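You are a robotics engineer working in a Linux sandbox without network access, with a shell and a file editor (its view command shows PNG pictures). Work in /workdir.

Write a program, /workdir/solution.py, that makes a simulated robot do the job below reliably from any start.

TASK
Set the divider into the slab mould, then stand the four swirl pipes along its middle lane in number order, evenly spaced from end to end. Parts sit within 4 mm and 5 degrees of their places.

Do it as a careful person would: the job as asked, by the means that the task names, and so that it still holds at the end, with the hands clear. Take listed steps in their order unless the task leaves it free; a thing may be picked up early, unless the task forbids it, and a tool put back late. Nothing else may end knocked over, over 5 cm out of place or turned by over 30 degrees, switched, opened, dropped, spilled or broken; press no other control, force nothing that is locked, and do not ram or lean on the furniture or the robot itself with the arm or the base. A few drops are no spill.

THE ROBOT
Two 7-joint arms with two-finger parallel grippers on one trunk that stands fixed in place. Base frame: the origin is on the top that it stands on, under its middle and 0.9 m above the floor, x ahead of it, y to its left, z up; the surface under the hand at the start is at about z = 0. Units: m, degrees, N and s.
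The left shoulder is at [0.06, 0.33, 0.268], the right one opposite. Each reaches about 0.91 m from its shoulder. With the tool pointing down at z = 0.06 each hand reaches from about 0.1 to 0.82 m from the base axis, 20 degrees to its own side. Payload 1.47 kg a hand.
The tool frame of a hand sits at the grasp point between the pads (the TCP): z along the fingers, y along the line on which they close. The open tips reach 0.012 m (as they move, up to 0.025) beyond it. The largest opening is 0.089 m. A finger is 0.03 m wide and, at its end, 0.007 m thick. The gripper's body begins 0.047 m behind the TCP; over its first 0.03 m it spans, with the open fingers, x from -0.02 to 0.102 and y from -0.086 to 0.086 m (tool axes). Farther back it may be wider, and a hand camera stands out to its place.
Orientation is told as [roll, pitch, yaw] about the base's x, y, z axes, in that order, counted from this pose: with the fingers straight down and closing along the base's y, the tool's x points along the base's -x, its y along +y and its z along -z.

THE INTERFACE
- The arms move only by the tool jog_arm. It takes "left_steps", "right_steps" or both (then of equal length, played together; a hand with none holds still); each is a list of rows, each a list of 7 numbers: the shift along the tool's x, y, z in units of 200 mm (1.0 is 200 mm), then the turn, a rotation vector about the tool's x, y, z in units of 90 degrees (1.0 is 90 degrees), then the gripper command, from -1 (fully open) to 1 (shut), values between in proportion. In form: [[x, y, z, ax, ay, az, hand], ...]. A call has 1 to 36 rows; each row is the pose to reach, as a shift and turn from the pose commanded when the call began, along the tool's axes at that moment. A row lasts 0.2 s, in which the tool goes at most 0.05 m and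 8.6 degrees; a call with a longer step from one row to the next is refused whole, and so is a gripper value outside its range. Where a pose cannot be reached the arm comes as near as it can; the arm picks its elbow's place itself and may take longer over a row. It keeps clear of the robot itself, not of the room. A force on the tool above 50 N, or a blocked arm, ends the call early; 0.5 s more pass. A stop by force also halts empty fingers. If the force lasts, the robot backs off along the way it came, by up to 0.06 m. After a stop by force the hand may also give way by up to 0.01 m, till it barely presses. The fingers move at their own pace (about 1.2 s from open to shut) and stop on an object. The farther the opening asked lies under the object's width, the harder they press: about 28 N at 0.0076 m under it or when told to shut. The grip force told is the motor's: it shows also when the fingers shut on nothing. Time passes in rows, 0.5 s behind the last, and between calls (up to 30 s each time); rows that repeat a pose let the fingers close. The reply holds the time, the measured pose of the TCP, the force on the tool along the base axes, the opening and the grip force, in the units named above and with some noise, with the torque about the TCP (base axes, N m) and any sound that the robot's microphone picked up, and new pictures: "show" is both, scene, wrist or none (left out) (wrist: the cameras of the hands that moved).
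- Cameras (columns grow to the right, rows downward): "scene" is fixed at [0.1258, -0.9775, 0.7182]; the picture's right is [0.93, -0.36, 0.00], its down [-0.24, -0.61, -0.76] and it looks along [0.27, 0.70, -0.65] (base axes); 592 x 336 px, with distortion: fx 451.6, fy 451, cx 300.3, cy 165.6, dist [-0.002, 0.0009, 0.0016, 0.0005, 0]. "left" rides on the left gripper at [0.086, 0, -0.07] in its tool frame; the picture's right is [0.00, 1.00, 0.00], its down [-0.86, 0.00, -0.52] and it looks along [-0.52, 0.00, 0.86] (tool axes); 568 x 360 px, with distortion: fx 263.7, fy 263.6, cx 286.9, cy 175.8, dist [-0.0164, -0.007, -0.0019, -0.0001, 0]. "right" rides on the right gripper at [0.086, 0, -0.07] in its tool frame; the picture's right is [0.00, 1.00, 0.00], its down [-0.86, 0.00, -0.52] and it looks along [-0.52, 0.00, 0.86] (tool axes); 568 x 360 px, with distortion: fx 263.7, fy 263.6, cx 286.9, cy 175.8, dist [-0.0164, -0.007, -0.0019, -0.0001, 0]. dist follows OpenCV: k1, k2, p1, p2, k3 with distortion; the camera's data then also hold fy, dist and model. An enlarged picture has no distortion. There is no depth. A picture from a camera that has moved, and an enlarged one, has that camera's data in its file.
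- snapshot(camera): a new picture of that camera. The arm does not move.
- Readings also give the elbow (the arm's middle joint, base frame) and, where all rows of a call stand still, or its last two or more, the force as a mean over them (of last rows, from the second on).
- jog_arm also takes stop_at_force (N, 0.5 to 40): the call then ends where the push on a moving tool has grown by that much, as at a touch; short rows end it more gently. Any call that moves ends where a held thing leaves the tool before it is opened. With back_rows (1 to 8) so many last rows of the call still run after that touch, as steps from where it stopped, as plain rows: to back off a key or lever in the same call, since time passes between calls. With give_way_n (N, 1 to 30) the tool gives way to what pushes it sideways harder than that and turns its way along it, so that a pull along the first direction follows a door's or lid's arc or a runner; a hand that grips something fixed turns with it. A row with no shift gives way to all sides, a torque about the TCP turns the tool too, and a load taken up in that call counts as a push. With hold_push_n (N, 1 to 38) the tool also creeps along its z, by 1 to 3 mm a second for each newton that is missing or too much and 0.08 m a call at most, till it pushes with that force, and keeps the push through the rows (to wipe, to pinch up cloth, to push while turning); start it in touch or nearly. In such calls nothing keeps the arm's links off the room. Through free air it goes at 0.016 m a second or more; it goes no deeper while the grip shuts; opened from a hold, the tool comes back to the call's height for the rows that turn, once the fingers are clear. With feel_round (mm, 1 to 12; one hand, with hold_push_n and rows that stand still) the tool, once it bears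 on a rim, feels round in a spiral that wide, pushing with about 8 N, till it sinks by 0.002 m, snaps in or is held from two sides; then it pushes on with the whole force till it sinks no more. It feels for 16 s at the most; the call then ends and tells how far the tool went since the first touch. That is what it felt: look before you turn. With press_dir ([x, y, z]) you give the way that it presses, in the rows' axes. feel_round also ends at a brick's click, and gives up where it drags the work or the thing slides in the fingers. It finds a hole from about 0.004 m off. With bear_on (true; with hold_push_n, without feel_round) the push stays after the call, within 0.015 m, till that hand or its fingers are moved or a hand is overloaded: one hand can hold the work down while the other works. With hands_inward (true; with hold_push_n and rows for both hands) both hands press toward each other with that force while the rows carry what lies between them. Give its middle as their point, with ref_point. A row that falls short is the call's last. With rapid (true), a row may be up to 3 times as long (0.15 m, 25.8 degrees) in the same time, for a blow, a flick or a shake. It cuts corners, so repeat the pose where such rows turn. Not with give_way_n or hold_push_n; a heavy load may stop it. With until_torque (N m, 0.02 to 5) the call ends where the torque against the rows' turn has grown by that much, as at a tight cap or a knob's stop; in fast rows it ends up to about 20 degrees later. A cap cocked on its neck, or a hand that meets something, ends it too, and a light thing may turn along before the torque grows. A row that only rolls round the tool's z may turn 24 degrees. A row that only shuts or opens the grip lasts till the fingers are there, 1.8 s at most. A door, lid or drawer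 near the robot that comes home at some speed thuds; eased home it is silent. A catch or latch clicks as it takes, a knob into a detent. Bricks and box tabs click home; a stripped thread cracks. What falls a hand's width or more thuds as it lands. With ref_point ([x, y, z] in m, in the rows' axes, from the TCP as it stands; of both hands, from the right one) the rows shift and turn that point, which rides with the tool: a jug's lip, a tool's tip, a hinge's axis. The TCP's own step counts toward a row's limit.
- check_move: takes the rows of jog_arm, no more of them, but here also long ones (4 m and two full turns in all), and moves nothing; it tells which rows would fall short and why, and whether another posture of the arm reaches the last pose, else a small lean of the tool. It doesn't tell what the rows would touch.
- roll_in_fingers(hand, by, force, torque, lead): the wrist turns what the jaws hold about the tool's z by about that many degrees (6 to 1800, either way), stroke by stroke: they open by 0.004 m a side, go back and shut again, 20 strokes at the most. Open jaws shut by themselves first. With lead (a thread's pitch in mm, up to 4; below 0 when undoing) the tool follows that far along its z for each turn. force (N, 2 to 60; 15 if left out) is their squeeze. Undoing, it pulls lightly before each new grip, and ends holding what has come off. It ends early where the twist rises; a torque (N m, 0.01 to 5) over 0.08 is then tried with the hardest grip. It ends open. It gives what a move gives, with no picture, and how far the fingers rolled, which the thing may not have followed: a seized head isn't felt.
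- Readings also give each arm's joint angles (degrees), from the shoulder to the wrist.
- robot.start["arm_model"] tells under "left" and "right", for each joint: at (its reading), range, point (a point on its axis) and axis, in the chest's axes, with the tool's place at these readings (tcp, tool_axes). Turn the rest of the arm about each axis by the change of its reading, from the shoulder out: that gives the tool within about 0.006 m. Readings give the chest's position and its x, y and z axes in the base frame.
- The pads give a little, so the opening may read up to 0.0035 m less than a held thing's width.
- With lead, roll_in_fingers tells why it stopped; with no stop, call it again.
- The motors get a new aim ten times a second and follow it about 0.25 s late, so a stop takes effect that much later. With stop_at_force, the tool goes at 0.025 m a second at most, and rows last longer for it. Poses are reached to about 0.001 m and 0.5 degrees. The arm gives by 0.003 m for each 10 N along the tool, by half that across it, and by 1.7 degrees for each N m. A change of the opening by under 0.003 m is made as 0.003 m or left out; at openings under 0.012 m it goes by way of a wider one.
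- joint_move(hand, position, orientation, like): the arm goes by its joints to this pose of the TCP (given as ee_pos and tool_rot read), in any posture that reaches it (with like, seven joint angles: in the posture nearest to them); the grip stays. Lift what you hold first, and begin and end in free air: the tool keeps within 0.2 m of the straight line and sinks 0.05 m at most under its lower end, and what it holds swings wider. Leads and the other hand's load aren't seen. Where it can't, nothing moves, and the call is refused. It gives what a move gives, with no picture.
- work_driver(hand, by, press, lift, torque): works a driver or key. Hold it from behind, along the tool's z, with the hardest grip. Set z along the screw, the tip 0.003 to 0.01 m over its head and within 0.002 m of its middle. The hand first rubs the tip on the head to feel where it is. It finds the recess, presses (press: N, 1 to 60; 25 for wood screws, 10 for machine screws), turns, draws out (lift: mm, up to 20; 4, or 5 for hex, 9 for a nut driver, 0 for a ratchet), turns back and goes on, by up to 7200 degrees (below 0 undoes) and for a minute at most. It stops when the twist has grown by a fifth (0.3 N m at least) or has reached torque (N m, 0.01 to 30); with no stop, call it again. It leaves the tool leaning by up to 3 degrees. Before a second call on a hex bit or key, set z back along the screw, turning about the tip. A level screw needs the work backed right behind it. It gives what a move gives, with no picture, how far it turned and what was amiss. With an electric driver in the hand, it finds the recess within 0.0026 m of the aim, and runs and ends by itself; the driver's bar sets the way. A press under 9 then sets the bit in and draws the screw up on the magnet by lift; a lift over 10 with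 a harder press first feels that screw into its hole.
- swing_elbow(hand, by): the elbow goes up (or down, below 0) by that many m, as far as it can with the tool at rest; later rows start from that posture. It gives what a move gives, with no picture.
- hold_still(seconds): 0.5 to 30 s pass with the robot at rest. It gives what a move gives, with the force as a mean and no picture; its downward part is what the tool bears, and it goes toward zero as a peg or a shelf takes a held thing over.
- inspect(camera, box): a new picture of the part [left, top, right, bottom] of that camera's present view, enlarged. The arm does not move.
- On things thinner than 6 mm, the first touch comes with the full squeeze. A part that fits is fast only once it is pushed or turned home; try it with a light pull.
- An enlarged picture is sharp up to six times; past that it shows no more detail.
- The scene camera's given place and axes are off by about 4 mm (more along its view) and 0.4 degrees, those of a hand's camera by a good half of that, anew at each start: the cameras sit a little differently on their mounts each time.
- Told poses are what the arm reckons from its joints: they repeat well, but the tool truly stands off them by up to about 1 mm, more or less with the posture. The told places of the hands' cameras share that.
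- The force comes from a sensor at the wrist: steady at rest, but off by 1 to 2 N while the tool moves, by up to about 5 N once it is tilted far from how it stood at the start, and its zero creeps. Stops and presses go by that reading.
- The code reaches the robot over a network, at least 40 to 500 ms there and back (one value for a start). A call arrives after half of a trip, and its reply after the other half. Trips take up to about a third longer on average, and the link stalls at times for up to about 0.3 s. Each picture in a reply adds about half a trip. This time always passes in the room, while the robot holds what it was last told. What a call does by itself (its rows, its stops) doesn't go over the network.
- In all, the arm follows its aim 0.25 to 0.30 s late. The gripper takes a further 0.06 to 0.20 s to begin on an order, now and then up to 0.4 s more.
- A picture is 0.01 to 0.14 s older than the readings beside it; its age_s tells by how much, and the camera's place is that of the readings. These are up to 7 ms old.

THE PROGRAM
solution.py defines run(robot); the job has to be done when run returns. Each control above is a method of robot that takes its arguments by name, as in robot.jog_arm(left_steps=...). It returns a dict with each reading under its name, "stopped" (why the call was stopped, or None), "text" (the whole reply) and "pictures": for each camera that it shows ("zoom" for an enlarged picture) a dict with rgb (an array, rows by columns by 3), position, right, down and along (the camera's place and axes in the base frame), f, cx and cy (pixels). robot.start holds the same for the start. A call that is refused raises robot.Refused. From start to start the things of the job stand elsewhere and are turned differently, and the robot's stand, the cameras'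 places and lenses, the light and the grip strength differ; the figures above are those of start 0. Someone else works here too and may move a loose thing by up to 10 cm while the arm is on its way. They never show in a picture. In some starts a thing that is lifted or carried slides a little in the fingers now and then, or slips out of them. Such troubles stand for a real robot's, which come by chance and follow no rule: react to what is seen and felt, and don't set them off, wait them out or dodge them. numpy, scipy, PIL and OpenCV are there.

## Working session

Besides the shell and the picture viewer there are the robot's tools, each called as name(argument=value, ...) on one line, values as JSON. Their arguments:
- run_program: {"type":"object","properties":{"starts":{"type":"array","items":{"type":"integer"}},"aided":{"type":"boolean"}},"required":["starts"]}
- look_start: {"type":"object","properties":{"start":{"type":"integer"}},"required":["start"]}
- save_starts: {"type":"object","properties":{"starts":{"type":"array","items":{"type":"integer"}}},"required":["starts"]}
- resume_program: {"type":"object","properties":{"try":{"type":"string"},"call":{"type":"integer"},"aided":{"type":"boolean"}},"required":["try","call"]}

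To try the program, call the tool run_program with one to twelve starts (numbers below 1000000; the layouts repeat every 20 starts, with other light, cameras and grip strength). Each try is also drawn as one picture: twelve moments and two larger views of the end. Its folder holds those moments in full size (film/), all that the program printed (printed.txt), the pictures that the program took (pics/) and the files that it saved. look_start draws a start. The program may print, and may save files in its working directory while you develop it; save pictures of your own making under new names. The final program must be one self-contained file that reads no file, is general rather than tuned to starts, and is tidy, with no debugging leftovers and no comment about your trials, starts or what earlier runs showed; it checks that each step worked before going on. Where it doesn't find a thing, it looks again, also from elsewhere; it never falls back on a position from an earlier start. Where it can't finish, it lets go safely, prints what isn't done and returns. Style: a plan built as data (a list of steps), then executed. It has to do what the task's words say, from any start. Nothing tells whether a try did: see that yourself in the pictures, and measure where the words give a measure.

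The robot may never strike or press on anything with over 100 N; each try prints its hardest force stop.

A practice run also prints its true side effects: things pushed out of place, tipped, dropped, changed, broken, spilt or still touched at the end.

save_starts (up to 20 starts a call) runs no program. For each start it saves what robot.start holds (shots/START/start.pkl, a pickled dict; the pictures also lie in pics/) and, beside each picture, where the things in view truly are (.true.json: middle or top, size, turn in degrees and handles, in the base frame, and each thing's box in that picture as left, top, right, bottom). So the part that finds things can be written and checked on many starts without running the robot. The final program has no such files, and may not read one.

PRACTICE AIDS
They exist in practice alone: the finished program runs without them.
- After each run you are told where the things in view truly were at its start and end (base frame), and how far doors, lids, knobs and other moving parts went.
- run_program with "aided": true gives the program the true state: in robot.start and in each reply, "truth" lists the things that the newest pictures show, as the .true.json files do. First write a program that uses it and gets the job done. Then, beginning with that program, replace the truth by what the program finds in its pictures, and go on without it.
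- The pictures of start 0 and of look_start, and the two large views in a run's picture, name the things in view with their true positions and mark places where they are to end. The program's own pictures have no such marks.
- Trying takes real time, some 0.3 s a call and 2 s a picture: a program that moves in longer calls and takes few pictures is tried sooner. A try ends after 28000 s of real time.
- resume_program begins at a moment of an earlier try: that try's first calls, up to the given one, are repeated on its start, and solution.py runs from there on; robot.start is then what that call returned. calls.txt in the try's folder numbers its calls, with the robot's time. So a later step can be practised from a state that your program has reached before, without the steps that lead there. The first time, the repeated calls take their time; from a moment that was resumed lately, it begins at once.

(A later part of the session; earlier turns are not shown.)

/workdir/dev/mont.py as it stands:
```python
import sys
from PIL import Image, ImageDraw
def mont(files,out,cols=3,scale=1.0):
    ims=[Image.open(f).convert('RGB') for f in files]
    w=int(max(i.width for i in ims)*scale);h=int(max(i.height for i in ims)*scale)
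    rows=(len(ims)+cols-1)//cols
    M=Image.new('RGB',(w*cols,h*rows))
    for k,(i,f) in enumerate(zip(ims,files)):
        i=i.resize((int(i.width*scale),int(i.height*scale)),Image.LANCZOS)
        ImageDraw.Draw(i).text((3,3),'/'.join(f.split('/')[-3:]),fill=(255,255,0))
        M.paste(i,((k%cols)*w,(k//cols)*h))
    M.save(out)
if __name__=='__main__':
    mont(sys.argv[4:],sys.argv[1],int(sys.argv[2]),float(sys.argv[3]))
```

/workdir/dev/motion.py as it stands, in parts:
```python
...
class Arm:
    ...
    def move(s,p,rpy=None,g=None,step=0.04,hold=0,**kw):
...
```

View /tmp/m.png

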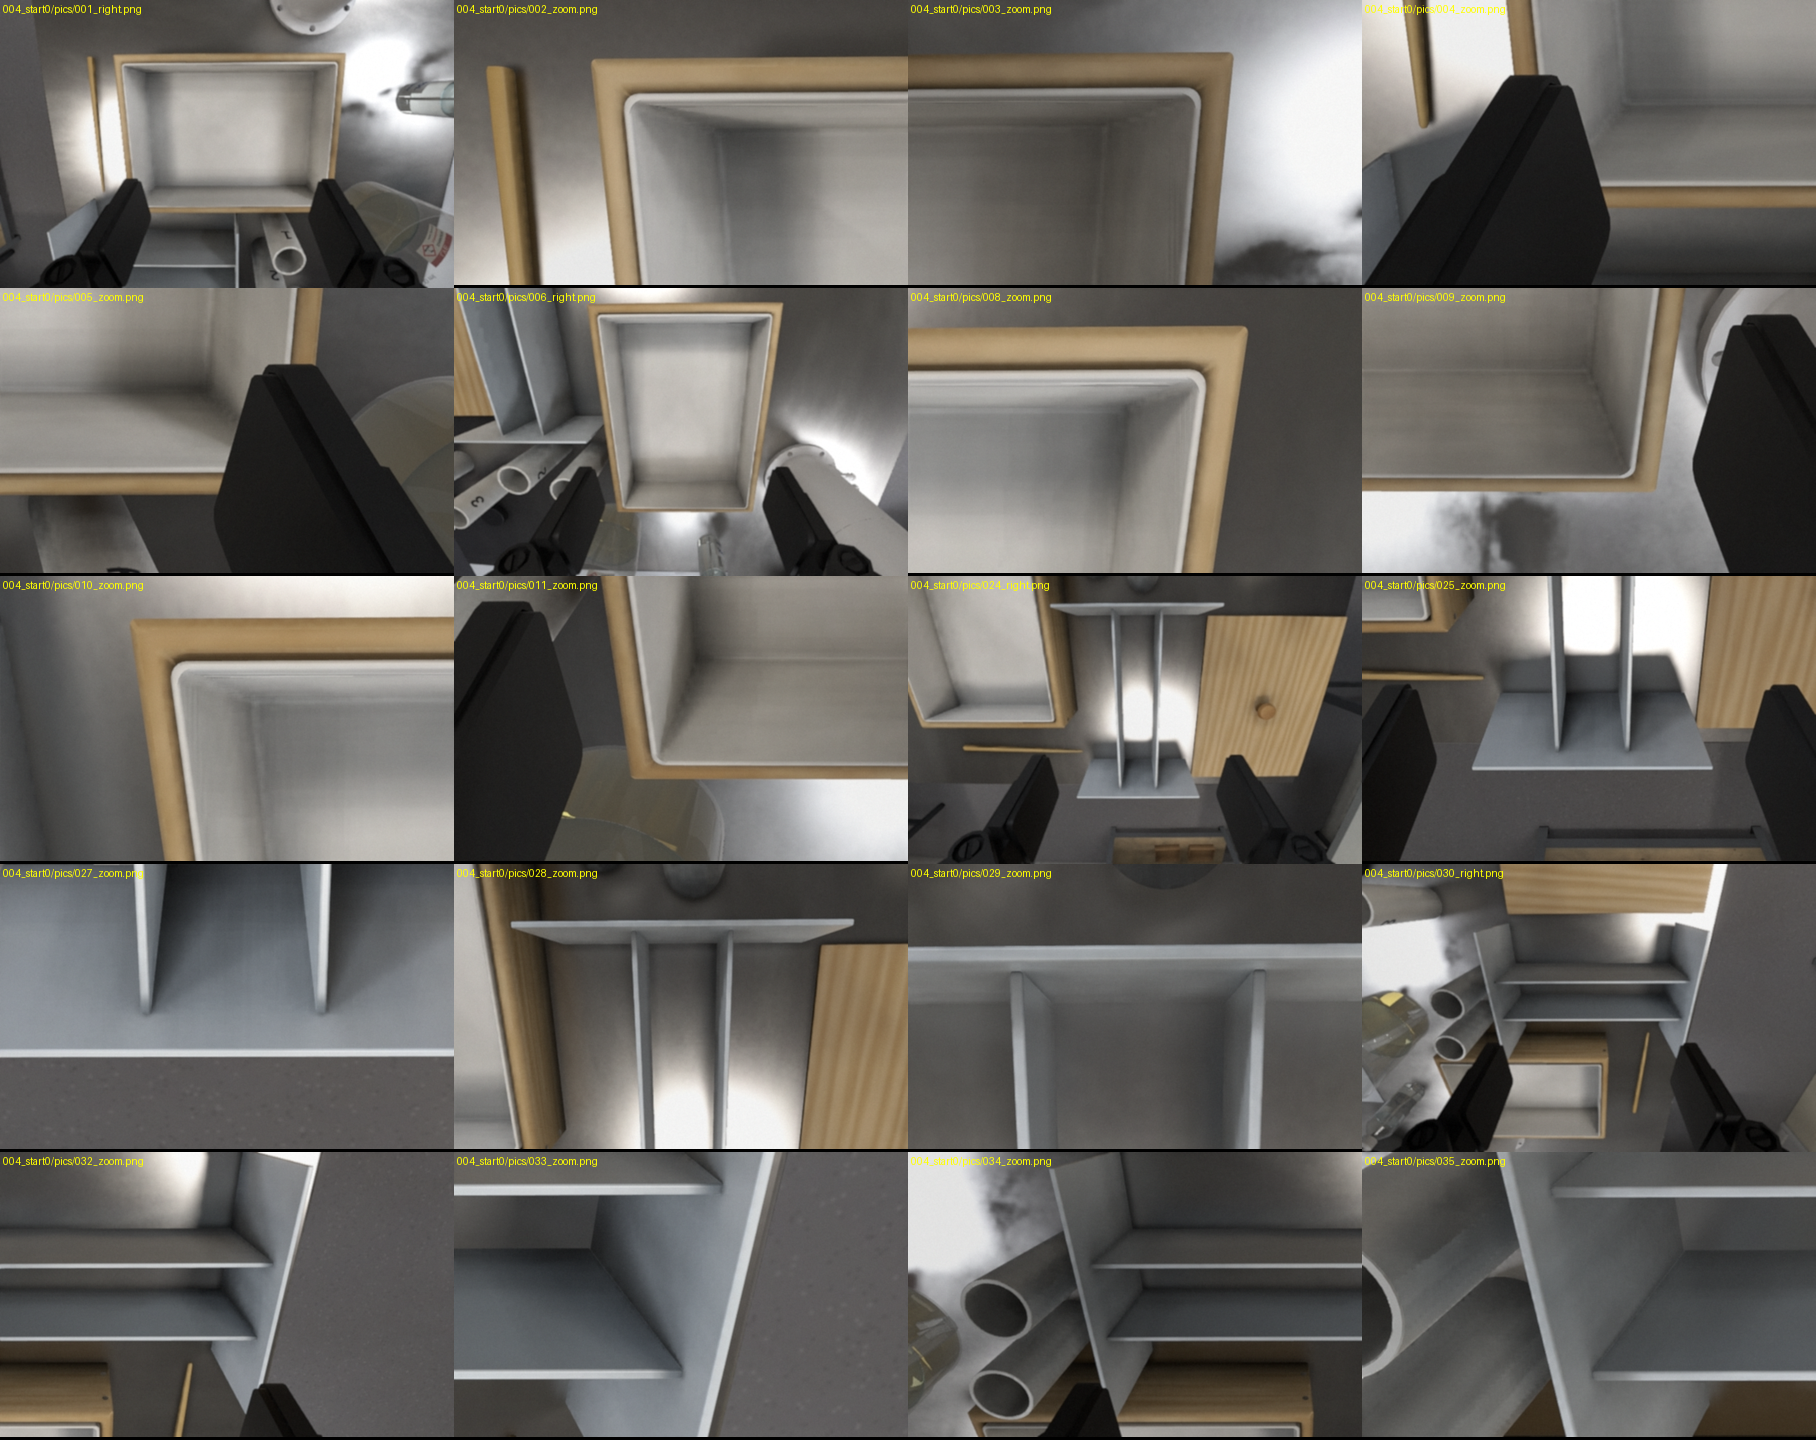

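```bash
cd /workdir; cat > dev/geo.py <<'E'
import numpy as np, cv2, pickle
from scipy.spatial.transform import Rotation as Rot
from scipy.optimize import least_squares
from scipy.ndimage import map_coordinates, gaussian_filter1d
class V:
    def __init__(s,p):
        s.rgb=p['rgb']; s.g=s.rgb.astype(np.float32).mean(2); s.p=np.array(p['position'])
        A=np.array([p['right'],p['down'],p['along']]); u,_,vt=np.linalg.svd(A); s.A=u@vt
        s.f=p['f']; s.fy=p.get('fy',p['f']); s.c=np.array([p['cx'],p['cy']]); s.d=p.get('dist')
    def proj(s,P,m,off=0):
        q=((P-s.p)@s.A.T-m[:3])@Rot.from_rotvec(m[3:6]).as_matrix()
        x=q[...,0]/q[...,2]; y=q[...,1]/q[...,2]
        if s.d is not None:
            k1,k2,p1,p2,k3=s.d; r=x*x+y*y; k=1+k1*r+k2*r*r
            x,y=x*k+2*p1*x*y+p2*(r+2*x*x), y*k+p1*(r+2*y*y)+2*p2*x*y
        return np.stack([x*s.f,y*s.fy],-1)+s.c+off
def views(path):
    return [V(p) for r in pickle.load(open(path,'rb')) for p in r['pictures'].values()]
E
cat > dev/m1.py <<'E'
import sys; sys.path.insert(0,'dev')
from geo import *
vs=views('runs/004_start0/log.pkl')
print([(round(v.f),v.rgb.shape[:2]) for v in vs])
# rectified profiles across the mould's rim and the divider's tops
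import matplotlib
E
python3 dev/m1.py 2>&1 | tail -3
cat > dev/m1.py <<'E'
import sys; sys.path.insert(0,'dev')
from geo import *
vs=views('runs/004_start0/log.pkl')
names=['mx','my','myaw','il','iw','ol','ow','wl','ww','wz','dx','dy','dyaw','pi','po','pw','wi','wo','wz2','off']
x0=dict(mx=.265,my=-.45,myaw=0,il=.127,iw=.0905,ol=.130,ow=.0935,wl=.1405,ww=.1045,wz=.074,dx=.472,dy=-.565,dyaw=0,pi=.1225,po=.1255,pw=.089,wi=.028,wo=.031,wz2=.08,off=0)
def segs(p):
    S=[]
    def add(c,yaw,a,b,name,pol):
        R=Rot.from_euler('z',yaw).as_matrix(); S.append((R@a+[*c,0],R@b+[*c,0],name,pol))
    for s in (-1,1):
        c=(p['mx'],p['my']);y=p['myaw']
        # pol: brightness rises toward the left of a->b seen from above
        add(c,y,[s*p['iw'],s*.11,.077],[s*p['iw'],-s*.11,.077],'iw',1)
        add(c,y,[-s*.075,s*p['il'],.077],[s*.075,s*p['il'],.077],'il',1)
        add(c,y,[s*p['ow'],s*.11,.077],[s*p['ow'],-s*.11,.077],'ow',-1)
        add(c,y,[-s*.075,s*p['ol'],.077],[s*.075,s*p['ol'],.077],'ol',-1)
        add(c,y,[s*p['ww'],s*.13,p['wz']],[s*p['ww'],-s*.13,p['wz']],'ww',0)
        add(c,y,[-s*.095,s*p['wl'],p['wz']],[s*.095,s*p['wl'],p['wz']],'wl',0)
        c=(p['dx'],p['dy']);y=p['dyaw']
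        add(c,y,[-s*.08,s*p['pi'],.1],[s*.08,s*p['pi'],.1],'pi',1)
        add(c,y,[-s*.08,s*p['po'],.1],[s*.08,s*p['po'],.1],'po',-1)
        add(c,y,[s*p['wi'],s*.11,p['wz2']],[s*p['wi'],-s*.11,p['wz2']],'wi',1)
        add(c,y,[s*p['wo'],s*.11,p['wz2']],[s*p['wo'],-s*.11,p['wz2']],'wo',-1)
    return S
t=np.linspace(0,1,40)[:,None]
x=np.r_[[x0[n] for n in names],np.zeros(6)]
for rng in [4,3,2,1.5,1,1]:
    p=dict(zip(names,x)); m=x[-6:]; obs=[]
    for vi,v in enumerate(vs):
        if v.d is not None: continue
        for si,(a,b,name,pol) in enumerate(segs(p)):
            if (name in('pi','po','wi','wo'))!=(vi>=20): continue
            P=a+(b-a)*t; d=(b-a)/np.linalg.norm(b-a); n=np.array([-d[1],d[0],0])
            o=np.arange(-rng-1,rng+1.001,.05)*1e-3
            uv=v.proj(P[:,None]+o[None,:,None]*n,m,p['off'])
            ok=(uv>2).all((1,2))&(uv<[565,354]).all((1,2))
            if ok.sum()<4: continue
            I=map_coordinates(v.g,[uv[...,1],uv[...,0]],order=1)
            ok&=I.max(1)>60
            G=gaussian_filter1d(I,4,axis=1,order=1)[:,20:-20]; G=G*pol if pol else abs(G)
            k=G.argmax(1); ok&=(G.max(1)>.35)&(k>0)&(k<G.shape[1]-1)
            if ok.sum()>3: obs.append((vi,si,np.where(ok)[0],uv[np.arange(40),k+20][ok]))
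    def res(x):
        p=dict(zip(names,x)); S=segs(p); out=[]
        for vi,si,idx,uv in obs:
            a,b=vs[vi].proj(np.array(S[si][:2]),x[-6:],p['off']); d=(b-a)/np.linalg.norm(b-a)
            out.append((uv-a)@[-d[1],d[0]]*250/vs[vi].f)
        return np.concatenate(out)
    r=least_squares(res,x,loss='cauchy',f_scale=rng*.2,x_scale=[1e-3 if n!='off' else 1 for n in names]+[1e-3]*6); x=r.x
    print(rng,len(r.fun),np.median(abs(r.fun)))
for n,v in zip(names,x): print(n,round(v*1000,2) if n!='off' else v,end='; ')
print(x[-6:-3]*1000,np.degrees(x[-3:]))
E
python3 dev/m1.py
```

```text
  File "/workdir/dev/m1.py", line 6, in <module>
    import matplotlib
ModuleNotFoundError: No module named 'matplotlib'
4 3099 0.13113192544043395
3 3183 0.12302954362324584
2 3199 0.12171860759779357
1.5 3191 0.11749607132115257
1 3158 0.11071316483333017
1 3156 0.11233819996338461
mx 264.11; my -450.05; myaw -15.42; il 131.17; iw 94.08; ol 133.21; ow 96.11; wl 144.47; ww 107.4; wz 72.33; dx 471.44; dy -563.86; dyaw -14.77; pi 126.5; po 129.29; pw -636982374.03; wi 26.37; wo 29.4; wz2 83.85; off -0.3482273850450133; [ 2.234206   -0.39743137 -7.0099395 ] [-0.09846327 -0.69073639  0.91985667]
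```

```bash
cd /workdir; cat > /tmp/ed.py <<'E'
s=open('dev/m1.py').read()
s=s.replace("return np.concatenate(out)","out.append([(p[n]-x0[n])*1e5*W for n in FIX]); return np.concatenate(out)")
s=s.replace("t=np.linspace","FIX=sys.argv[1].split(','); W=1\nt=np.linspace")
s=s.replace("loss='cauchy'","loss='soft_l1'")
s+='''
k=0
rr=res(x)
import collections
D=collections.defaultdict(list)
for vi,si,idx,uv in obs:
    D[vi].append((segs(p)[si][2],len(idx),round(float(np.median(rr[k:k+len(idx)])),2))); k+=len(idx)
if len(sys.argv)>2:
  for vi in D: print(vi,D[vi])
'''
open('dev/m1.py','w').write(s)
E
python3 /tmp/ed.py; python3 dev/m1.py pw,myaw,dyaw,po v;  python3 dev/m1.py pw,po | tail -2; python3 dev/m1.py pw,myaw,dyaw | tail -2
```

```text
4 3103 0.14148271959334988
3 3214 0.13063635944973825
2 3217 0.13606001361044565
1.5 3223 0.13213968626451325
1 3211 0.12625108988565617
1 3197 0.1273205857955291
mx 264.1; my -450.02; myaw -0.0; il 127.49; iw 91.43; ol 129.47; ow 93.52; wl 140.44; ww 104.48; wz 72.46; dx 471.45; dy -563.82; dyaw 0.0; pi 122.81; po 125.5; pw 89.0; wi 25.61; wo 28.53; wz2 84.33; off -0.4072689703271481; [ 0.71006292 -0.0968495   0.67419865] [-0.04933488 -0.38404102  0.12695239]
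1 [('iw', 12, -0.3), ('il', 11, -0.04), ('ow', 12, -0.31), ('ol', 11, -0.09), ('ww', 13, -0.42), ('wl', 12, -0.11)]
2 [('iw', 13, -0.15), ('ow', 13, -0.15), ('ww', 8, 0.6), ('il', 11, -0.54), ('ol', 11, -0.34), ('wl', 13, -0.29)]
3 [('il', 7, 0.05), ('ol', 7, 0.09), ('wl', 5, 0.14), ('iw', 14, 0.1), ('ow', 14, 0.24), ('ww', 9, 0.46)]
4 [('iw', 14, 0.32), ('il', 7, -0.19), ('ow', 14, 0.4), ('ol', 7, -0.05), ('ww', 12, 0.34), ('wl', 6, -0.13)]
6 [('iw', 6, 0.17), ('il', 17, 0.19), ('ow', 6, 0.22), ('ol', 17, 0.07), ('ww', 9, 0.05), ('wl', 15, -0.06)]
7 [('iw', 12, 0.28), ('ow', 12, 0.35), ('ww', 13, 0.33), ('il', 23, -0.38), ('ol', 23, 0.06), ('wl', 22, 0.16)]
8 [('il', 16, 0.25), ('ol', 16, 0.07), ('wl', 17, 0.06), ('iw', 6, -0.21), ('ow', 6, -0.21), ('ww', 8, -0.27)]
9 [('iw', 12, -0.15), ('il', 21, 0.06), ('ow', 12, -0.09), ('ol', 21, 0.19), ('ww', 13, -0.13), ('wl', 21, 0.31)]
11 [('iw', 15, -0.03), ('il', 12, 0.08), ('ow', 15, 0.07), ('ol', 12, -0.0), ('ww', 15, -0.03), ('wl', 10, -0.12)]
12 [('iw', 14, 0.07), ('ow', 14, 0.13), ('ww', 13, 0.07), ('il', 12, -0.62), ('ol', 14, -0.26), ('wl', 10, -0.14)]
13 [('il', 9, -0.05), ('ol', 9, -0.05), ('wl', 12, -0.05), ('iw', 12, -0.06), ('ow', 12, -0.82), ('ww', 10, -0.98)]
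14 [('iw', 12, -0.01), ('il', 9, -0.39), ('ow', 12, -0.88), ('ol', 9, -0.19), ('ww', 9, 0.04), ('wl', 12, -0.14)]
16 [('iw', 12, -0.08), ('il', 21, -0.16), ('ow', 12, -0.01), ('ol', 21, -0.16), ('ww', 13, -0.15), ('wl', 21, -0.29)]
17 [('iw', 6, 0.12), ('ow', 6, 0.12), ('ww', 8, 0.09), ('il', 16, 0.06), ('ol', 16, 0.06), ('wl', 17, 0.06)]
18 [('il', 22, -0.06), ('ol', 22, -0.06), ('wl', 22, -0.04), ('iw', 12, 0.1), ('ow', 12, 0.12), ('ww', 11, 0.11)]
19 [('iw', 6, 0.15), ('il', 16, 0.25), ('ow', 6, 0.1), ('ol', 16, 0.19), ('ww', 9, 0.04), ('wl', 17, 0.19)]
21 [('pi', 40, -0.03), ('po', 40, -0.22), ('wi', 23, -0.09), ('wo', 14, -0.0), ('wi', 23, -0.21), ('wo', 18, -0.08)]
22 [('pi', 33, -0.16), ('po', 33, -0.23), ('wi', 8, -0.08), ('wo', 8, 0.06), ('wi', 8, -0.28), ('wo', 8, -0.14)]
23 [('wi', 21, -0.1), ('wo', 15, -0.05), ('pi', 40, 0.13), ('po', 40, -0.0), ('wi', 21, -0.09), ('wo', 18, 0.2)]
24 [('wi', 5, -0.2), ('wo', 5, -0.1), ('pi', 23, 0.07), ('po', 22, 0.13), ('wi', 5, -0.11), ('wo', 5, 0.05)]
26 [('pi', 34, 0.16), ('po', 27, -0.09), ('wi', 30, 0.19), ('wo', 30, -0.0), ('wi', 29, 0.0), ('wo', 29, -0.09)]
27 [('pi', 19, 0.1), ('po', 19, -0.0), ('wi', 9, 0.03), ('wo', 9, 0.03), ('wi', 10, -0.09), ('wo', 10, 0.03)]
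28 [('wi', 30, -0.03), ('wo', 30, -0.13), ('pi', 34, -0.06), ('po', 34, -0.16), ('wi', 29, 0.0), ('wo', 29, -0.05)]
29 [('wi', 9, 0.0), ('wo', 9, -0.04), ('pi', 19, -0.23), ('po', 19, -0.09), ('wi', 10, -0.04), ('wo', 10, 0.07)]
31 [('pi', 40, -0.26), ('po', 40, 0.03), ('wi', 21, -0.05), ('wo', 21, -0.14), ('wi', 21, 0.0), ('wo', 21, -0.05)]
32 [('pi', 23, -0.26), ('po', 23, 0.2), ('wi', 5, -0.06), ('wo', 5, -0.05), ('wi', 5, -0.05), ('wo', 5, 0.06)]
33 [('wi', 23, -0.08), ('wo', 23, -0.13), ('pi', 24, -0.03), ('po', 36, 0.39), ('wi', 23, 0.04), ('wo', 23, -0.08)]
34 [('wi', 8, -0.26), ('wo', 8, -0.06), ('pi', 33, -0.03), ('po', 29, 0.19), ('wi', 8, -0.04), ('wo', 8, 0.12)]
36 [('pi', 34, 0.38), ('po', 15, 0.47), ('wi', 29, 0.09), ('wo', 29, 0.09), ('wi', 29, 0.16), ('wo', 29, 0.04)]
37 [('pi', 19, 0.45), ('po', 19, 0.71), ('wi', 10, 0.04), ('wo', 10, 0.18), ('wi', 9, 0.04), ('wo', 9, 0.08)]
38 [('wi', 29, 0.18), ('wo', 29, 0.09), ('pi', 33, -0.05), ('po', 33, -0.24), ('wi', 30, 0.18), ('wo', 30, 0.04)]
39 [('wi', 10, 0.1), ('wo', 10, 0.19), ('pi', 18, -0.05), ('po', 18, -0.1), ('wi', 10, -0.0), ('wo', 10, 0.02)]
1 3198 0.1228272209050686
mx 264.11; my -450.04; myaw -13.11; il 127.5; iw 91.44; ol 129.47; ow 93.52; wl 140.41; ww 104.46; wz 72.47; dx 471.46; dy -563.83; dyaw -12.54; pi 122.81; po 125.5; pw 89.0; wi 25.61; wo 28.53; wz2 84.32; off -0.3861253877955247; [ 1.98053512 -0.08896527  0.69052224] [-0.04943342 -0.65611564  0.80016942]
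1 3170 0.12767472515437986
mx 264.1; my -450.02; myaw -0.0; il 130.21; iw 93.38; ol 132.24; ow 95.51; wl 143.47; ww 106.76; wz 72.27; dx 471.44; dy -563.81; dyaw 0.0; pi 125.51; po 128.26; pw 89.0; wi 26.17; wo 29.16; wz2 84.05; off -0.3643932586308803; [ 0.77391602 -0.15918913 -5.04357575] [-0.05906684 -0.39037106  0.12558448]
```

```bash
cd /workdir; cat dev/motion.py > solution.py; cat >> solution.py <<'E'
def grip(w): return float(np.clip(1-2*w/0.089,-1,1))
def run(robot):
    a=Arm(robot)
    log=[]
    def shot(cam='right'):
        r=robot.snapshot(camera=cam); log.append(r); return r
    T=robot.start['truth']
    D=[t for t in T if t['name']=='mould divider'][0]['centre']; M=[t for t in T if t['name']=='slab mould'][0]['centre']
    P=sorted([t['centre'] for t in T if t['name']=='swirl pipe'])
    a.move([D[0],D[1],0.22],[0,0,90],hold=2); shot()
    a.move([D[0],D[1],0.13],hold=2); shot()
    a.move([D[0],D[1],0.072],hold=2,stop_at_force=6); shot()
    r=a.move(a.p,g=1,hold=6); print(r['text']); shot()
    r=a.move([D[0],D[1],0.072+0.13],hold=3,step=0.02); print(r['text']); shot(); shot('scene')
    a.move([M[0],M[1],0.072+0.13],hold=2,step=0.03); shot()
    r=a.move([M[0],M[1],0.072+0.087],hold=2,step=0.02); shot(); print(r['truth'])
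    log.append(robot.inspect(camera='right',box=[142,150,426,330]))
    r=a.move([M[0],M[1],0.072],stop_at_force=5,step=0.02); print(r['text']); r=shot(); print(r['truth'])
    a.move(a.p,g=-1,hold=3)
    a.move([M[0],M[1],0.25]); r=shot(); print(r['truth'])
    for k,p in enumerate(P):
        a.move([p[0],p[1],0.25],[0,0,90 if k>1 else 0],g=grip(0.06)); shot()
        a.move([p[0],p[1],0.14],hold=1); shot()
        a.move([p[0],p[1],0.112],stop_at_force=5,hold=1); shot()
        r=a.move(a.p,g=1,hold=4); shot()
        a.move([p[0],p[1],0.255],step=0.03,hold=2); shot()
        y=M[1]+(1.5-k)*0.06125
        a.move([M[0],y,0.255],[0,0,90],step=0.03,hold=2); shot()
        a.move([M[0],y,0.215],step=0.03,hold=2); shot()
        r=a.move([M[0],y,0.112],stop_at_force=4); print(r['text']); r=shot(); print([t for t in r['truth'] if 'pipe' in t['name']])
        a.move(a.p,g=grip(0.06),hold=3)
        a.move([M[0],y,0.25],step=0.03)
    a.move([M[0]+0.02,M[1],0.28],[0,15,0],hold=2); r=shot(); print(r['truth'])
    pickle.dump(log,open('log.pkl','wb'))
E
```

```text
(no output)
```

run_program(starts=[0], aided=true)

```text
start 0: the program ran to its end; ended at 158 s after 95 calls; force stops 0; side effects: none; picture: runs/005_start0/film.png
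truly, at the start (base frame, m): mould divider middle [0.472, -0.565, 0.05], turned -90.0 degrees; swirl pipe middle [0.415, -0.376, 0.055], turned -95.0 degrees; swirl pipe middle [0.48, -0.392, 0.055], turned -102.0 degrees; swirl pipe middle [0.589, -0.328, 0.055], turned -61.0 degrees; swirl pipe middle [0.675, -0.355, 0.055], turned 36.0 degrees; silicone spatula middle [0.383, 0.092, 0.108], turned 130.0 degrees; spray head middle [0.215, -0.165, 0.149], slid to -0.0 (shut 0.0, open 0.007); lye jug middle [0.41, -0.228, 0.068], turned 110.0 degrees; slab mould middle [0.265, -0.45, 0.039], turned -90.0 degrees; mixing bowl middle [0.355, 0.146, 0.076], turned -41.0 degrees; alcohol spray middle [0.215, -0.165, 0.067], turned -90.0 degrees; white work mat middle [0.474, 0.155, 0.001], turned -90.0 degrees; fragrance jar middle [0.622, 0.19, 0.046], turned -78.0 degrees; jar lid middle [0.65, -0.235, 0.007], turned -90.0 degrees
truly, at the end (base frame, m): mould divider middle [0.265, -0.45, 0.061], turned -90.0 degrees; swirl pipe middle [0.265, -0.358, 0.066], turned -5.0 degrees; swirl pipe middle [0.266, -0.42, 0.066], turned -12.0 degrees; swirl pipe middle [0.265, -0.48, 0.066], turned -62.0 degrees; swirl pipe middle [0.266, -0.542, 0.066], turned 37.0 degrees; slab mould middle [0.265, -0.45, 0.039], turned -90.0 degrees; silicone spatula middle [0.383, 0.092, 0.108], turned 130.0 degrees; spray head middle [0.215, -0.165, 0.149], slid to -0.0 (shut 0.0, open 0.007); lye jug middle [0.41, -0.228, 0.068], turned 110.0 degrees; bamboo swirl stick middle [0.26, -0.665, 0.004], turned -2.0 degrees; mixing bowl middle [0.355, 0.146, 0.076], turned -41.0 degrees; alcohol spray middle [0.215, -0.165, 0.067], turned -90.0 degrees; white work mat middle [0.474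, 0.155, 0.001], turned -90.0 degrees; fragrance jar middle [0.622, 0.19, 0.046], turned -78.0 degrees; jar lid middle [0.65, -0.235, 0.007], turned -90.0 degrees
truly, parts that move: spray head slides from 0 (shut) to 7 (open) mm: -0 at the start, -0 to -0 on the way, -0 at the end; dial turns from 0 (shut) to 355 (open) degrees: 0 at the start, 0 to 0 on the way, 0 at the end
.25] [-0.2, -0.1, 90.2] F [0.0, 0.2, 0.0] w 0.0605 J [-58.2, -37.0, 9.9, 145.3, 6.5, 71.3, 37.5] t 153.3
move [ 0.285 -0.45   0.28 ] [0, 15, 0] -> [0.285, -0.4493, 0.2795] [-0.2, 15.1, -0.1] F [-0.2, 0.0, -0.1] w 0.0605 J [-79.5, -47.2, 41.2, 135.6, 17.1, 93.6, 128.4] t 157.1
[{'name': 'mould divider', 'centre': [0.265, -0.45, 0.061], 'size': [0.251, 0.178, 0.1], 'yaw': -90.0, 'tilt': 0, 'foot_top_z': [0.011, 0.111]}, {'name': 'swirl pipe', 'centre': [0.265, -0.358, 0.066], 'size': [0.042, 0.041, 0.11], 'yaw': -5.0, 'tilt': 0, 'foot_top_z': [0.011, 0.121]}, {'name': 'swirl pipe', 'centre': [0.266, -0.42, 0.066], 'size': [0.042, 0.041, 0.11], 'yaw': -12.0, 'tilt': 0, 'foot_top_z': [0.011, 0.121]}, {'name': 'swirl pipe', 'centre': [0.265, -0.48, 0.066], 'size': [0.042, 0.041, 0.11], 'yaw': -62.0, 'tilt': 0, 'foot_top_z': [0.011, 0.121]}, {'name': 'swirl pipe', 'centre': [0.266, -0.542, 0.066], 'size': [0.042, 0.041, 0.11], 'yaw': 37.0, 'tilt': 0, 'foot_top_z': [0.011, 0.121]}, {'name': 'slab mould', 'centre': [0.265, -0.45, 0.039], 'size': [0.281, 0.209, 0.077], 'yaw': -90.0, 'tilt': 0, 'foot_top_z': [0.0, 0.077]}, {'name': 'silicone spatula', 'centre': [0.383, 0.092, 0.108], 'size': [0.32, 0.056, 0.015], 'yaw': 130.0, 'tilt': 42, 'foot_top_z': [-0.002, 0.218]}, {'name': 'spray head', 'centre': [0.215, -0.165, 0.149], 'handles': [[0.215, -0.165, 0.156]], 'moves': 'slides', 'axis': [0.0, 0.0, -1.0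], 'now': -0.0, 'shut_open': [0.0, 0.007]}, {'name': 'lye jug', 'centre': [0.41, -0.228, 0.068], 'size': [0.186, 0.132, 0.135], 'yaw': 110.0, 'tilt': 0, 'foot_top_z': [0.0, 0.135], 'handles': [[0.44, -0.311, 0.081]]}, {'name': 'bamboo swirl stick', 'centre': [0.26, -0.665, 0.004], 'size': [0.22, 0.007, 0.007], 'yaw': -2.0, 'tilt': 4, 'foot_top_z': [-0.001, 0.008]}, {'name': 'mixing bowl', 'centre': [0.355, 0.146, 0.076], 'size': [0.277, 0.221, 0.149], 'yaw': -41.0, 'tilt': 0, 'foot_top_z': [0.002, 0.151]}, {'name': 'alcohol spray', 'centre': [0.215, -0.165, 0.067], 'size': [0.048, 0.048, 0.134], 'yaw': -90.0, 'tilt': 0, 'foot_top_z': [0.0, 0.134]}, {'name': 'white work mat', 'centre': [0.474, 0.155, 0.001], 'size': [0.453, 0.61, 0.002], 'yaw': -90.0, 'tilt': 0, 'foot_top_z': [0.0, 0.002]}, {'name': 'fragrance jar', 'centre': [0.622, 0.19, 0.046], 'size': [0.051, 0.051, 0.088], 'yaw': -78.0, 'tilt': 0, 'foot_top_z': [0.002, 0.09]}, {'name': 'jar lid', 'centre': [0.65, -0.235, 0.007], 'size': [0.048, 0.048, 0.014], 'yaw': -90.0, 'tilt': 0, 'foot_top_z': [0.0, 0.014]}]
```

```bash
cd /workdir; grep -E "^move|STOP|right_mean|right_torque|right_gripper_f|stop|sound" runs/005_start0/printed.txt | cut -c1-190 | head -60;  python3 dev/mont.py /tmp/m.png 4 0.8 $(ls runs/005_start0/pics/*.png | sed -n '4,23p')
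```

```text
move [ 0.472 -0.565  0.22 ] [0, 0, 90] -> [0.4721, -0.5653, 0.2198] [-0.1, 0.0, 90.1] F [0.0, 0.2, 0.0] w 0.0888 J [-49.7, 1.5, 20.1, 116.7, -0.5, 61.8, 60.6] t 3.5
move [ 0.472 -0.565  0.13 ] None -> [0.4722, -0.565, 0.1298] [-0.1, 0.0, 90.0] F [0.0, 0.0, -0.1] w 0.0888 J [-48.2, 8.5, 18.9, 124.4, -3.6, 47.5, 62.9] t 5.9
move [ 0.472 -0.565  0.072] None -> [0.4719, -0.5649, 0.0723] [-0.1, 0.0, 90.0] F [-0.1, 0.3, 0.1] w 0.0888 J [-49.4, 15.3, 19.9, 127.0, -8.1, 38.8, 66.1] t 9.9
move [ 0.472 -0.565  0.072] None -> [0.472, -0.5649, 0.0724] [-0.2, 0.0, 90.1] F [0.1, 0.5, 1.5] w 0.0572 J [-49.4, 15.3, 19.9, 127.0, -8.1, 38.7, 66.0] t 13.5
right_mean force: [-0.09, 0.18, 0.63]
right_torque: [-0.17, 0.04, 0.06]
right_gripper_force: 27.5
move [ 0.472 -0.565  0.202] None -> [0.4723, -0.5647, 0.2018] [-0.1, 0.0, 90.0] F [0.1, 0.1, -2.6] w 0.0572 J [-49.5, 2.6, 20.1, 118.6, -0.9, 58.9, 61.0] t 16.8
right_mean force: [-0.05, 0.31, -2.37]
right_torque: [-0.02, 0.01, -0.01]
right_gripper_force: 27.8
move [ 0.265 -0.45   0.202] None -> [0.2649, -0.4504, 0.2014] [-0.1, 0.0, 90.0] F [0.1, 0.3, -2.5] w 0.0572 J [-45.7, -50.1, 13.3, 159.9, 11.0, 69.7, 49.1] t 20.6
move [ 0.265 -0.45   0.159] None -> [0.2644, -0.4503, 0.1588] [-0.1, 0.0, 90.0] F [0.0, 0.0, -2.4] w 0.0572 J [-44.9, -47.3, 14.6, 165.7, 12.3, 61.2, 49.1] t 23.0
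STOP stopped in row 5 (right hand): the force on the tool changed by as much as was asked; the commanded pose now lies on the row's line, as far along as the tool got
move [ 0.265 -0.45   0.072] None -> [0.265, -0.4504, 0.0828] [-0.1, 0.0, 90.1] F [0.2, 0.6, -1.2] w 0.0572 J [-43.8, -34.7, 17.3, 173.1, 15.0, 41.3, 49.1] t 28.4
right_torque: [-0.25, 0.13, 0.05]
right_gripper_force: 27.9
stopped in row 5 (right hand): the force on the tool changed by as much as was asked; the commanded pose now lies on the row's line, as far along as the tool got
move [ 0.265  -0.4504  0.0828] None -> [0.2649, -0.4504, 0.0828] [-0.1, 0.0, 90.0] F [0.0, 0.1, 0.0] w 0.0883 J [-43.8, -34.7, 17.3, 173.1, 15.0, 41.3, 49.1] t 31.1
move [ 0.265 -0.45   0.25 ] None -> [0.2644, -0.4494, 0.2499] [-0.1, 0.0, 90.0] F [-0.1, 0.1, -0.2] w 0.0883 J [-45.1, -51.1, 11.0, 152.6, 8.8, 78.0, 50.0] t 33.0
move [ 0.415 -0.376  0.25 ] [0, 0, 0] -> [0.415, -0.376, 0.2499] [-0.2, 0.1, -0.2] F [-0.1, 0.2, 0.2] w 0.0597 J [-69.5, -38.7, 50.5, 133.6, 29.8, 75.5, 146.0] t 36.9
move [ 0.415 -0.376  0.14 ] None -> [0.415, -0.3759, 0.1402] [-0.1, 0.1, 0.0] F [0.0, 0.3, 0.1] w 0.0597 J [-73.3, -31.9, 64.0, 145.3, 35.1, 55.5, 145.2] t 39.0
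move [ 0.415 -0.376  0.112] None -> [0.415, -0.3759, 0.1122] [-0.1, 0.0, 0.0] F [0.0, 0.0, 0.2] w 0.0597 J [-76.4, -28.1, 69.5, 147.3, 35.5, 49.1, 145.7] t 41.7
move [ 0.415 -0.376  0.112] None -> [0.415, -0.3758, 0.1122] [-0.1, 0.0, 0.0] F [-0.1, 0.3, 0.5] w 0.0416 J [-76.3, -28.1, 69.5, 147.3, 35.5, 49.1, 145.7] t 44.7
move [ 0.415 -0.376  0.255] None -> [0.4151, -0.3754, 0.2549] [-0.1, 0.0, 0.0] F [0.0, 0.3, -0.6] w 0.0416 J [-69.4, -38.9, 50.1, 133.0, 29.5, 76.3, 145.9] t 47.4
move [ 0.265  -0.3581  0.255 ] [0, 0, 90] -> [0.2657, -0.3577, 0.2547] [0.2, -0.1, 89.8] F [0.1, 0.0, -0.3] w 0.0416 J [-33.3, -60.2, 17.2, 154.3, 15.0, 85.2, 64.3] t 51.5
move [ 0.265  -0.3581  0.215 ] None -> [0.2656, -0.3579, 0.2151] [0.2, -0.1, 89.8] F [0.0, 0.0, -0.3] w 0.0416 J [-33.0, -61.1, 19.6, 160.8, 17.4, 79.5, 63.7] t 53.7
STOP stopped in row 3 (right hand): the force on the tool changed by as much as was asked; the commanded pose now lies on the row's line, as far along as the tool got
move [ 0.265  -0.3581  0.112 ] None -> [0.2652, -0.3582, 0.1233] [0.1, -0.1, 89.8] F [0.1, 0.1, 0.5] w 0.0416 J [-29.4, -55.6, 25.5, 173.7, 23.9, 61.5, 63.9] t 59.1
right_torque: [-0.02, 0.0, 0.01]
right_gripper_force: 27.5
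stopped in row 3 (right hand): the force on the tool changed by as much as was asked; the commanded pose now lies on the row's line, as far along as the tool got
move [ 0.2652 -0.3582  0.1233] None -> [0.2652, -0.3582, 0.1232] [0.2, -0.1, 89.8] F [0.0, 0.1, -0.1] w 0.0599 J [-29.4, -55.5, 25.5, 173.7, 23.9, 61.4, 63.9] t 61.6
move [ 0.265  -0.3581  0.25  ] None -> [0.2645, -0.3571, 0.2498] [0.0, -0.1, 89.7] F [0.1, 0.1, 0.1] w 0.0599 J [-32.9, -60.8, 17.2, 155.3, 15.1, 84.6, 64.5] t 63.5
move [ 0.48  -0.392  0.25 ] [0, 0, 0] -> [0.4804, -0.391, 0.2509] [-0.1, 0.2, 0.1] F [0.1, 0.3, 0.1] w 0.0599 J [-76.2, -20.7, 60.9, 122.3, 19.1, 69.4, 155.9] t 66.7
move [ 0.48  -0.392  0.14 ] None -> [0.4801, -0.391, 0.1401] [-0.1, 0.2, 0.2] F [-0.2, 0.4, -0.2] w 0.0599 J [-89.4, -8.9, 80.2, 134.0, 11.7, 48.3, 162.6] t 68.9
move [ 0.48  -0.392  0.112] None -> [0.4797, -0.3914, 0.1122] [-0.1, 0.2, 0.3] F [0.1, 0.0, 0.2] w 0.0599 J [-107.6, -10.2, 98.9, 135.6, 14.4, 43.8, 160.7] t 71.5
move [ 0.48  -0.392  0.112] None -> [0.4798, -0.3914, 0.1124] [-0.1, 0.1, 0.2] F [0.0, 0.0, 0.4] w 0.0408 J [-107.5, -10.2, 98.8, 135.6, 14.4, 43.8, 160.6] t 74.5
move [ 0.48  -0.392  0.255] None -> [0.4794, -0.3904, 0.255] [-0.1, 0.1, 0.2] F [0.0, 0.3, -0.6] w 0.0408 J [-78.2, -22.7, 61.8, 121.9, 21.0, 70.6, 154.2] t 77.2
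move [ 0.265  -0.4194  0.255 ] [0, 0, 90] -> [0.2649, -0.4188, 0.255] [0.0, 0.1, 90.2] F [-0.2, 0.3, -0.5] w 0.0408 J [-42.5, -55.1, 13.7, 153.0, 11.2, 81.4, 53.6] t 81.4
move [ 0.265  -0.4194  0.215 ] None -> [0.2649, -0.4188, 0.2148] [0.0, 0.1, 90.2] F [0.2, 0.0, -0.3] w 0.0408 J [-41.6, -55.0, 14.9, 159.5, 12.5, 74.9, 53.6] t 83.5
STOP stopped in row 3 (right hand): the force on the tool changed by as much as was asked; the commanded pose now lies on the row's line, as far along as the tool got
move [ 0.265  -0.4194  0.112 ] None -> [0.2653, -0.4191, 0.1236] [0.1, 0.1, 90.2] F [-0.2, 0.1, 0.5] w 0.0408 J [-40.3, -48.1, 19.8, 171.6, 17.5, 56.0, 53.0] t 88.9
right_torque: [-0.01, 0.03, 0.01]
right_gripper_force: 27.3
stopped in row 3 (right hand): the force on the tool changed by as much as was asked; the commanded pose now lies on the row's line, as far along as the tool got
move [ 0.2653 -0.4191  0.1236] None -> [0.2653, -0.4191, 0.1236] [0.1, 0.1, 90.2] F [0.1, 0.3, 0.1] w 0.0605 J [-40.3, -48.1, 19.8, 171.6, 17.5, 56.0, 53.0] t 91.6
move [ 0.265  -0.4194  0.25  ] None -> [0.2644, -0.4191, 0.2501] [0.0, 0.2, 90.1] F [-0.1, 0.1, -0.3] w 0.0605 J [-42.3, -55.3, 13.7, 154.0, 11.2, 80.7, 53.6] t 93.5
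move [ 0.589 -0.328  0.25 ] [0, 0, 90] -> [0.5891, -0.3283, 0.2513] [0.1, 0.2, 90.2] F [0.4, 0.5, 0.1] w 0.0605 J [-39.7, 14.4, 44.9, 99.7, -11.0, 70.4, 97.7] t 96.1
move [ 0.589 -0.328  0.14 ] None -> [0.5886, -0.3282, 0.1411] [0.0, 0.2, 90.2] F [0.1, 0.2, 0.1] w 0.0605 J [-38.6, 21.8, 42.9, 110.3, -18.3, 54.8, 102.7] t 98.3
move [ 0.589 -0.328  0.112] None -> [0.5891, -0.3282, 0.1129] [0.0, 0.2, 90.2] F [0.2, 0.1, -0.1] w 0.0605 J [-37.0, 24.5, 40.8, 111.7, -20.6, 51.1, 104.2] t 100.9
move [ 0.589 -0.328  0.112] None -> [0.5891, -0.3284, 0.113] [0.0, 0.2, 89.8] F [0.2, 0.0, 0.0] w 0.0413 J [-36.9, 24.4, 40.7, 111.7, -20.5, 51.1, 104.6] t 103.9
move [ 0.589 -0.328  0.255] None -> [0.5886, -0.3281, 0.2561] [0.0, 0.2, 89.7] F [0.1, 0.3, -0.5] w 0.0413 J [-40.2, 14.2, 45.4, 99.3, -10.8, 71.0, 98.1] t 106.6
move [ 0.265  -0.4806  0.255 ] [0, 0, 90] -> [0.2646, -0.4799, 0.2548] [0.0, 0.1, 89.8] F [0.1, 0.1, -0.4] w 0.0413 J [-52.1, -47.1, 12.1, 149.8, 9.0, 76.7, 44.4] t 110.8
move [ 0.265  -0.4806  0.215 ] None -> [0.2644, -0.4807, 0.2152] [-0.1, 0.1, 89.8] F [0.0, 0.1, -0.3] w 0.0413 J [-51.5, -46.1, 12.9, 155.8, 9.8, 69.7, 44.3] t 112.9
STOP stopped in row 3 (right hand): the force on the tool changed by as much as was asked; the commanded pose now lies on the row's line, as far along as the tool got
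move [ 0.265  -0.4806  0.112 ] None -> [0.2643, -0.4803, 0.1233] [0.0, 0.1, 89.8] F [-0.4, 0.3, 0.7] w 0.0413 J [-50.1, -37.7, 15.4, 167.1, 12.1, 50.2, 44.6] t 118.3
right_torque: [-0.02, 0.02, 0.0]
right_gripper_force: 27.3
stopped in row 3 (right hand): the force on the tool changed by as much as was asked; the commanded pose now lies on the row's line, as far along as the tool got
```

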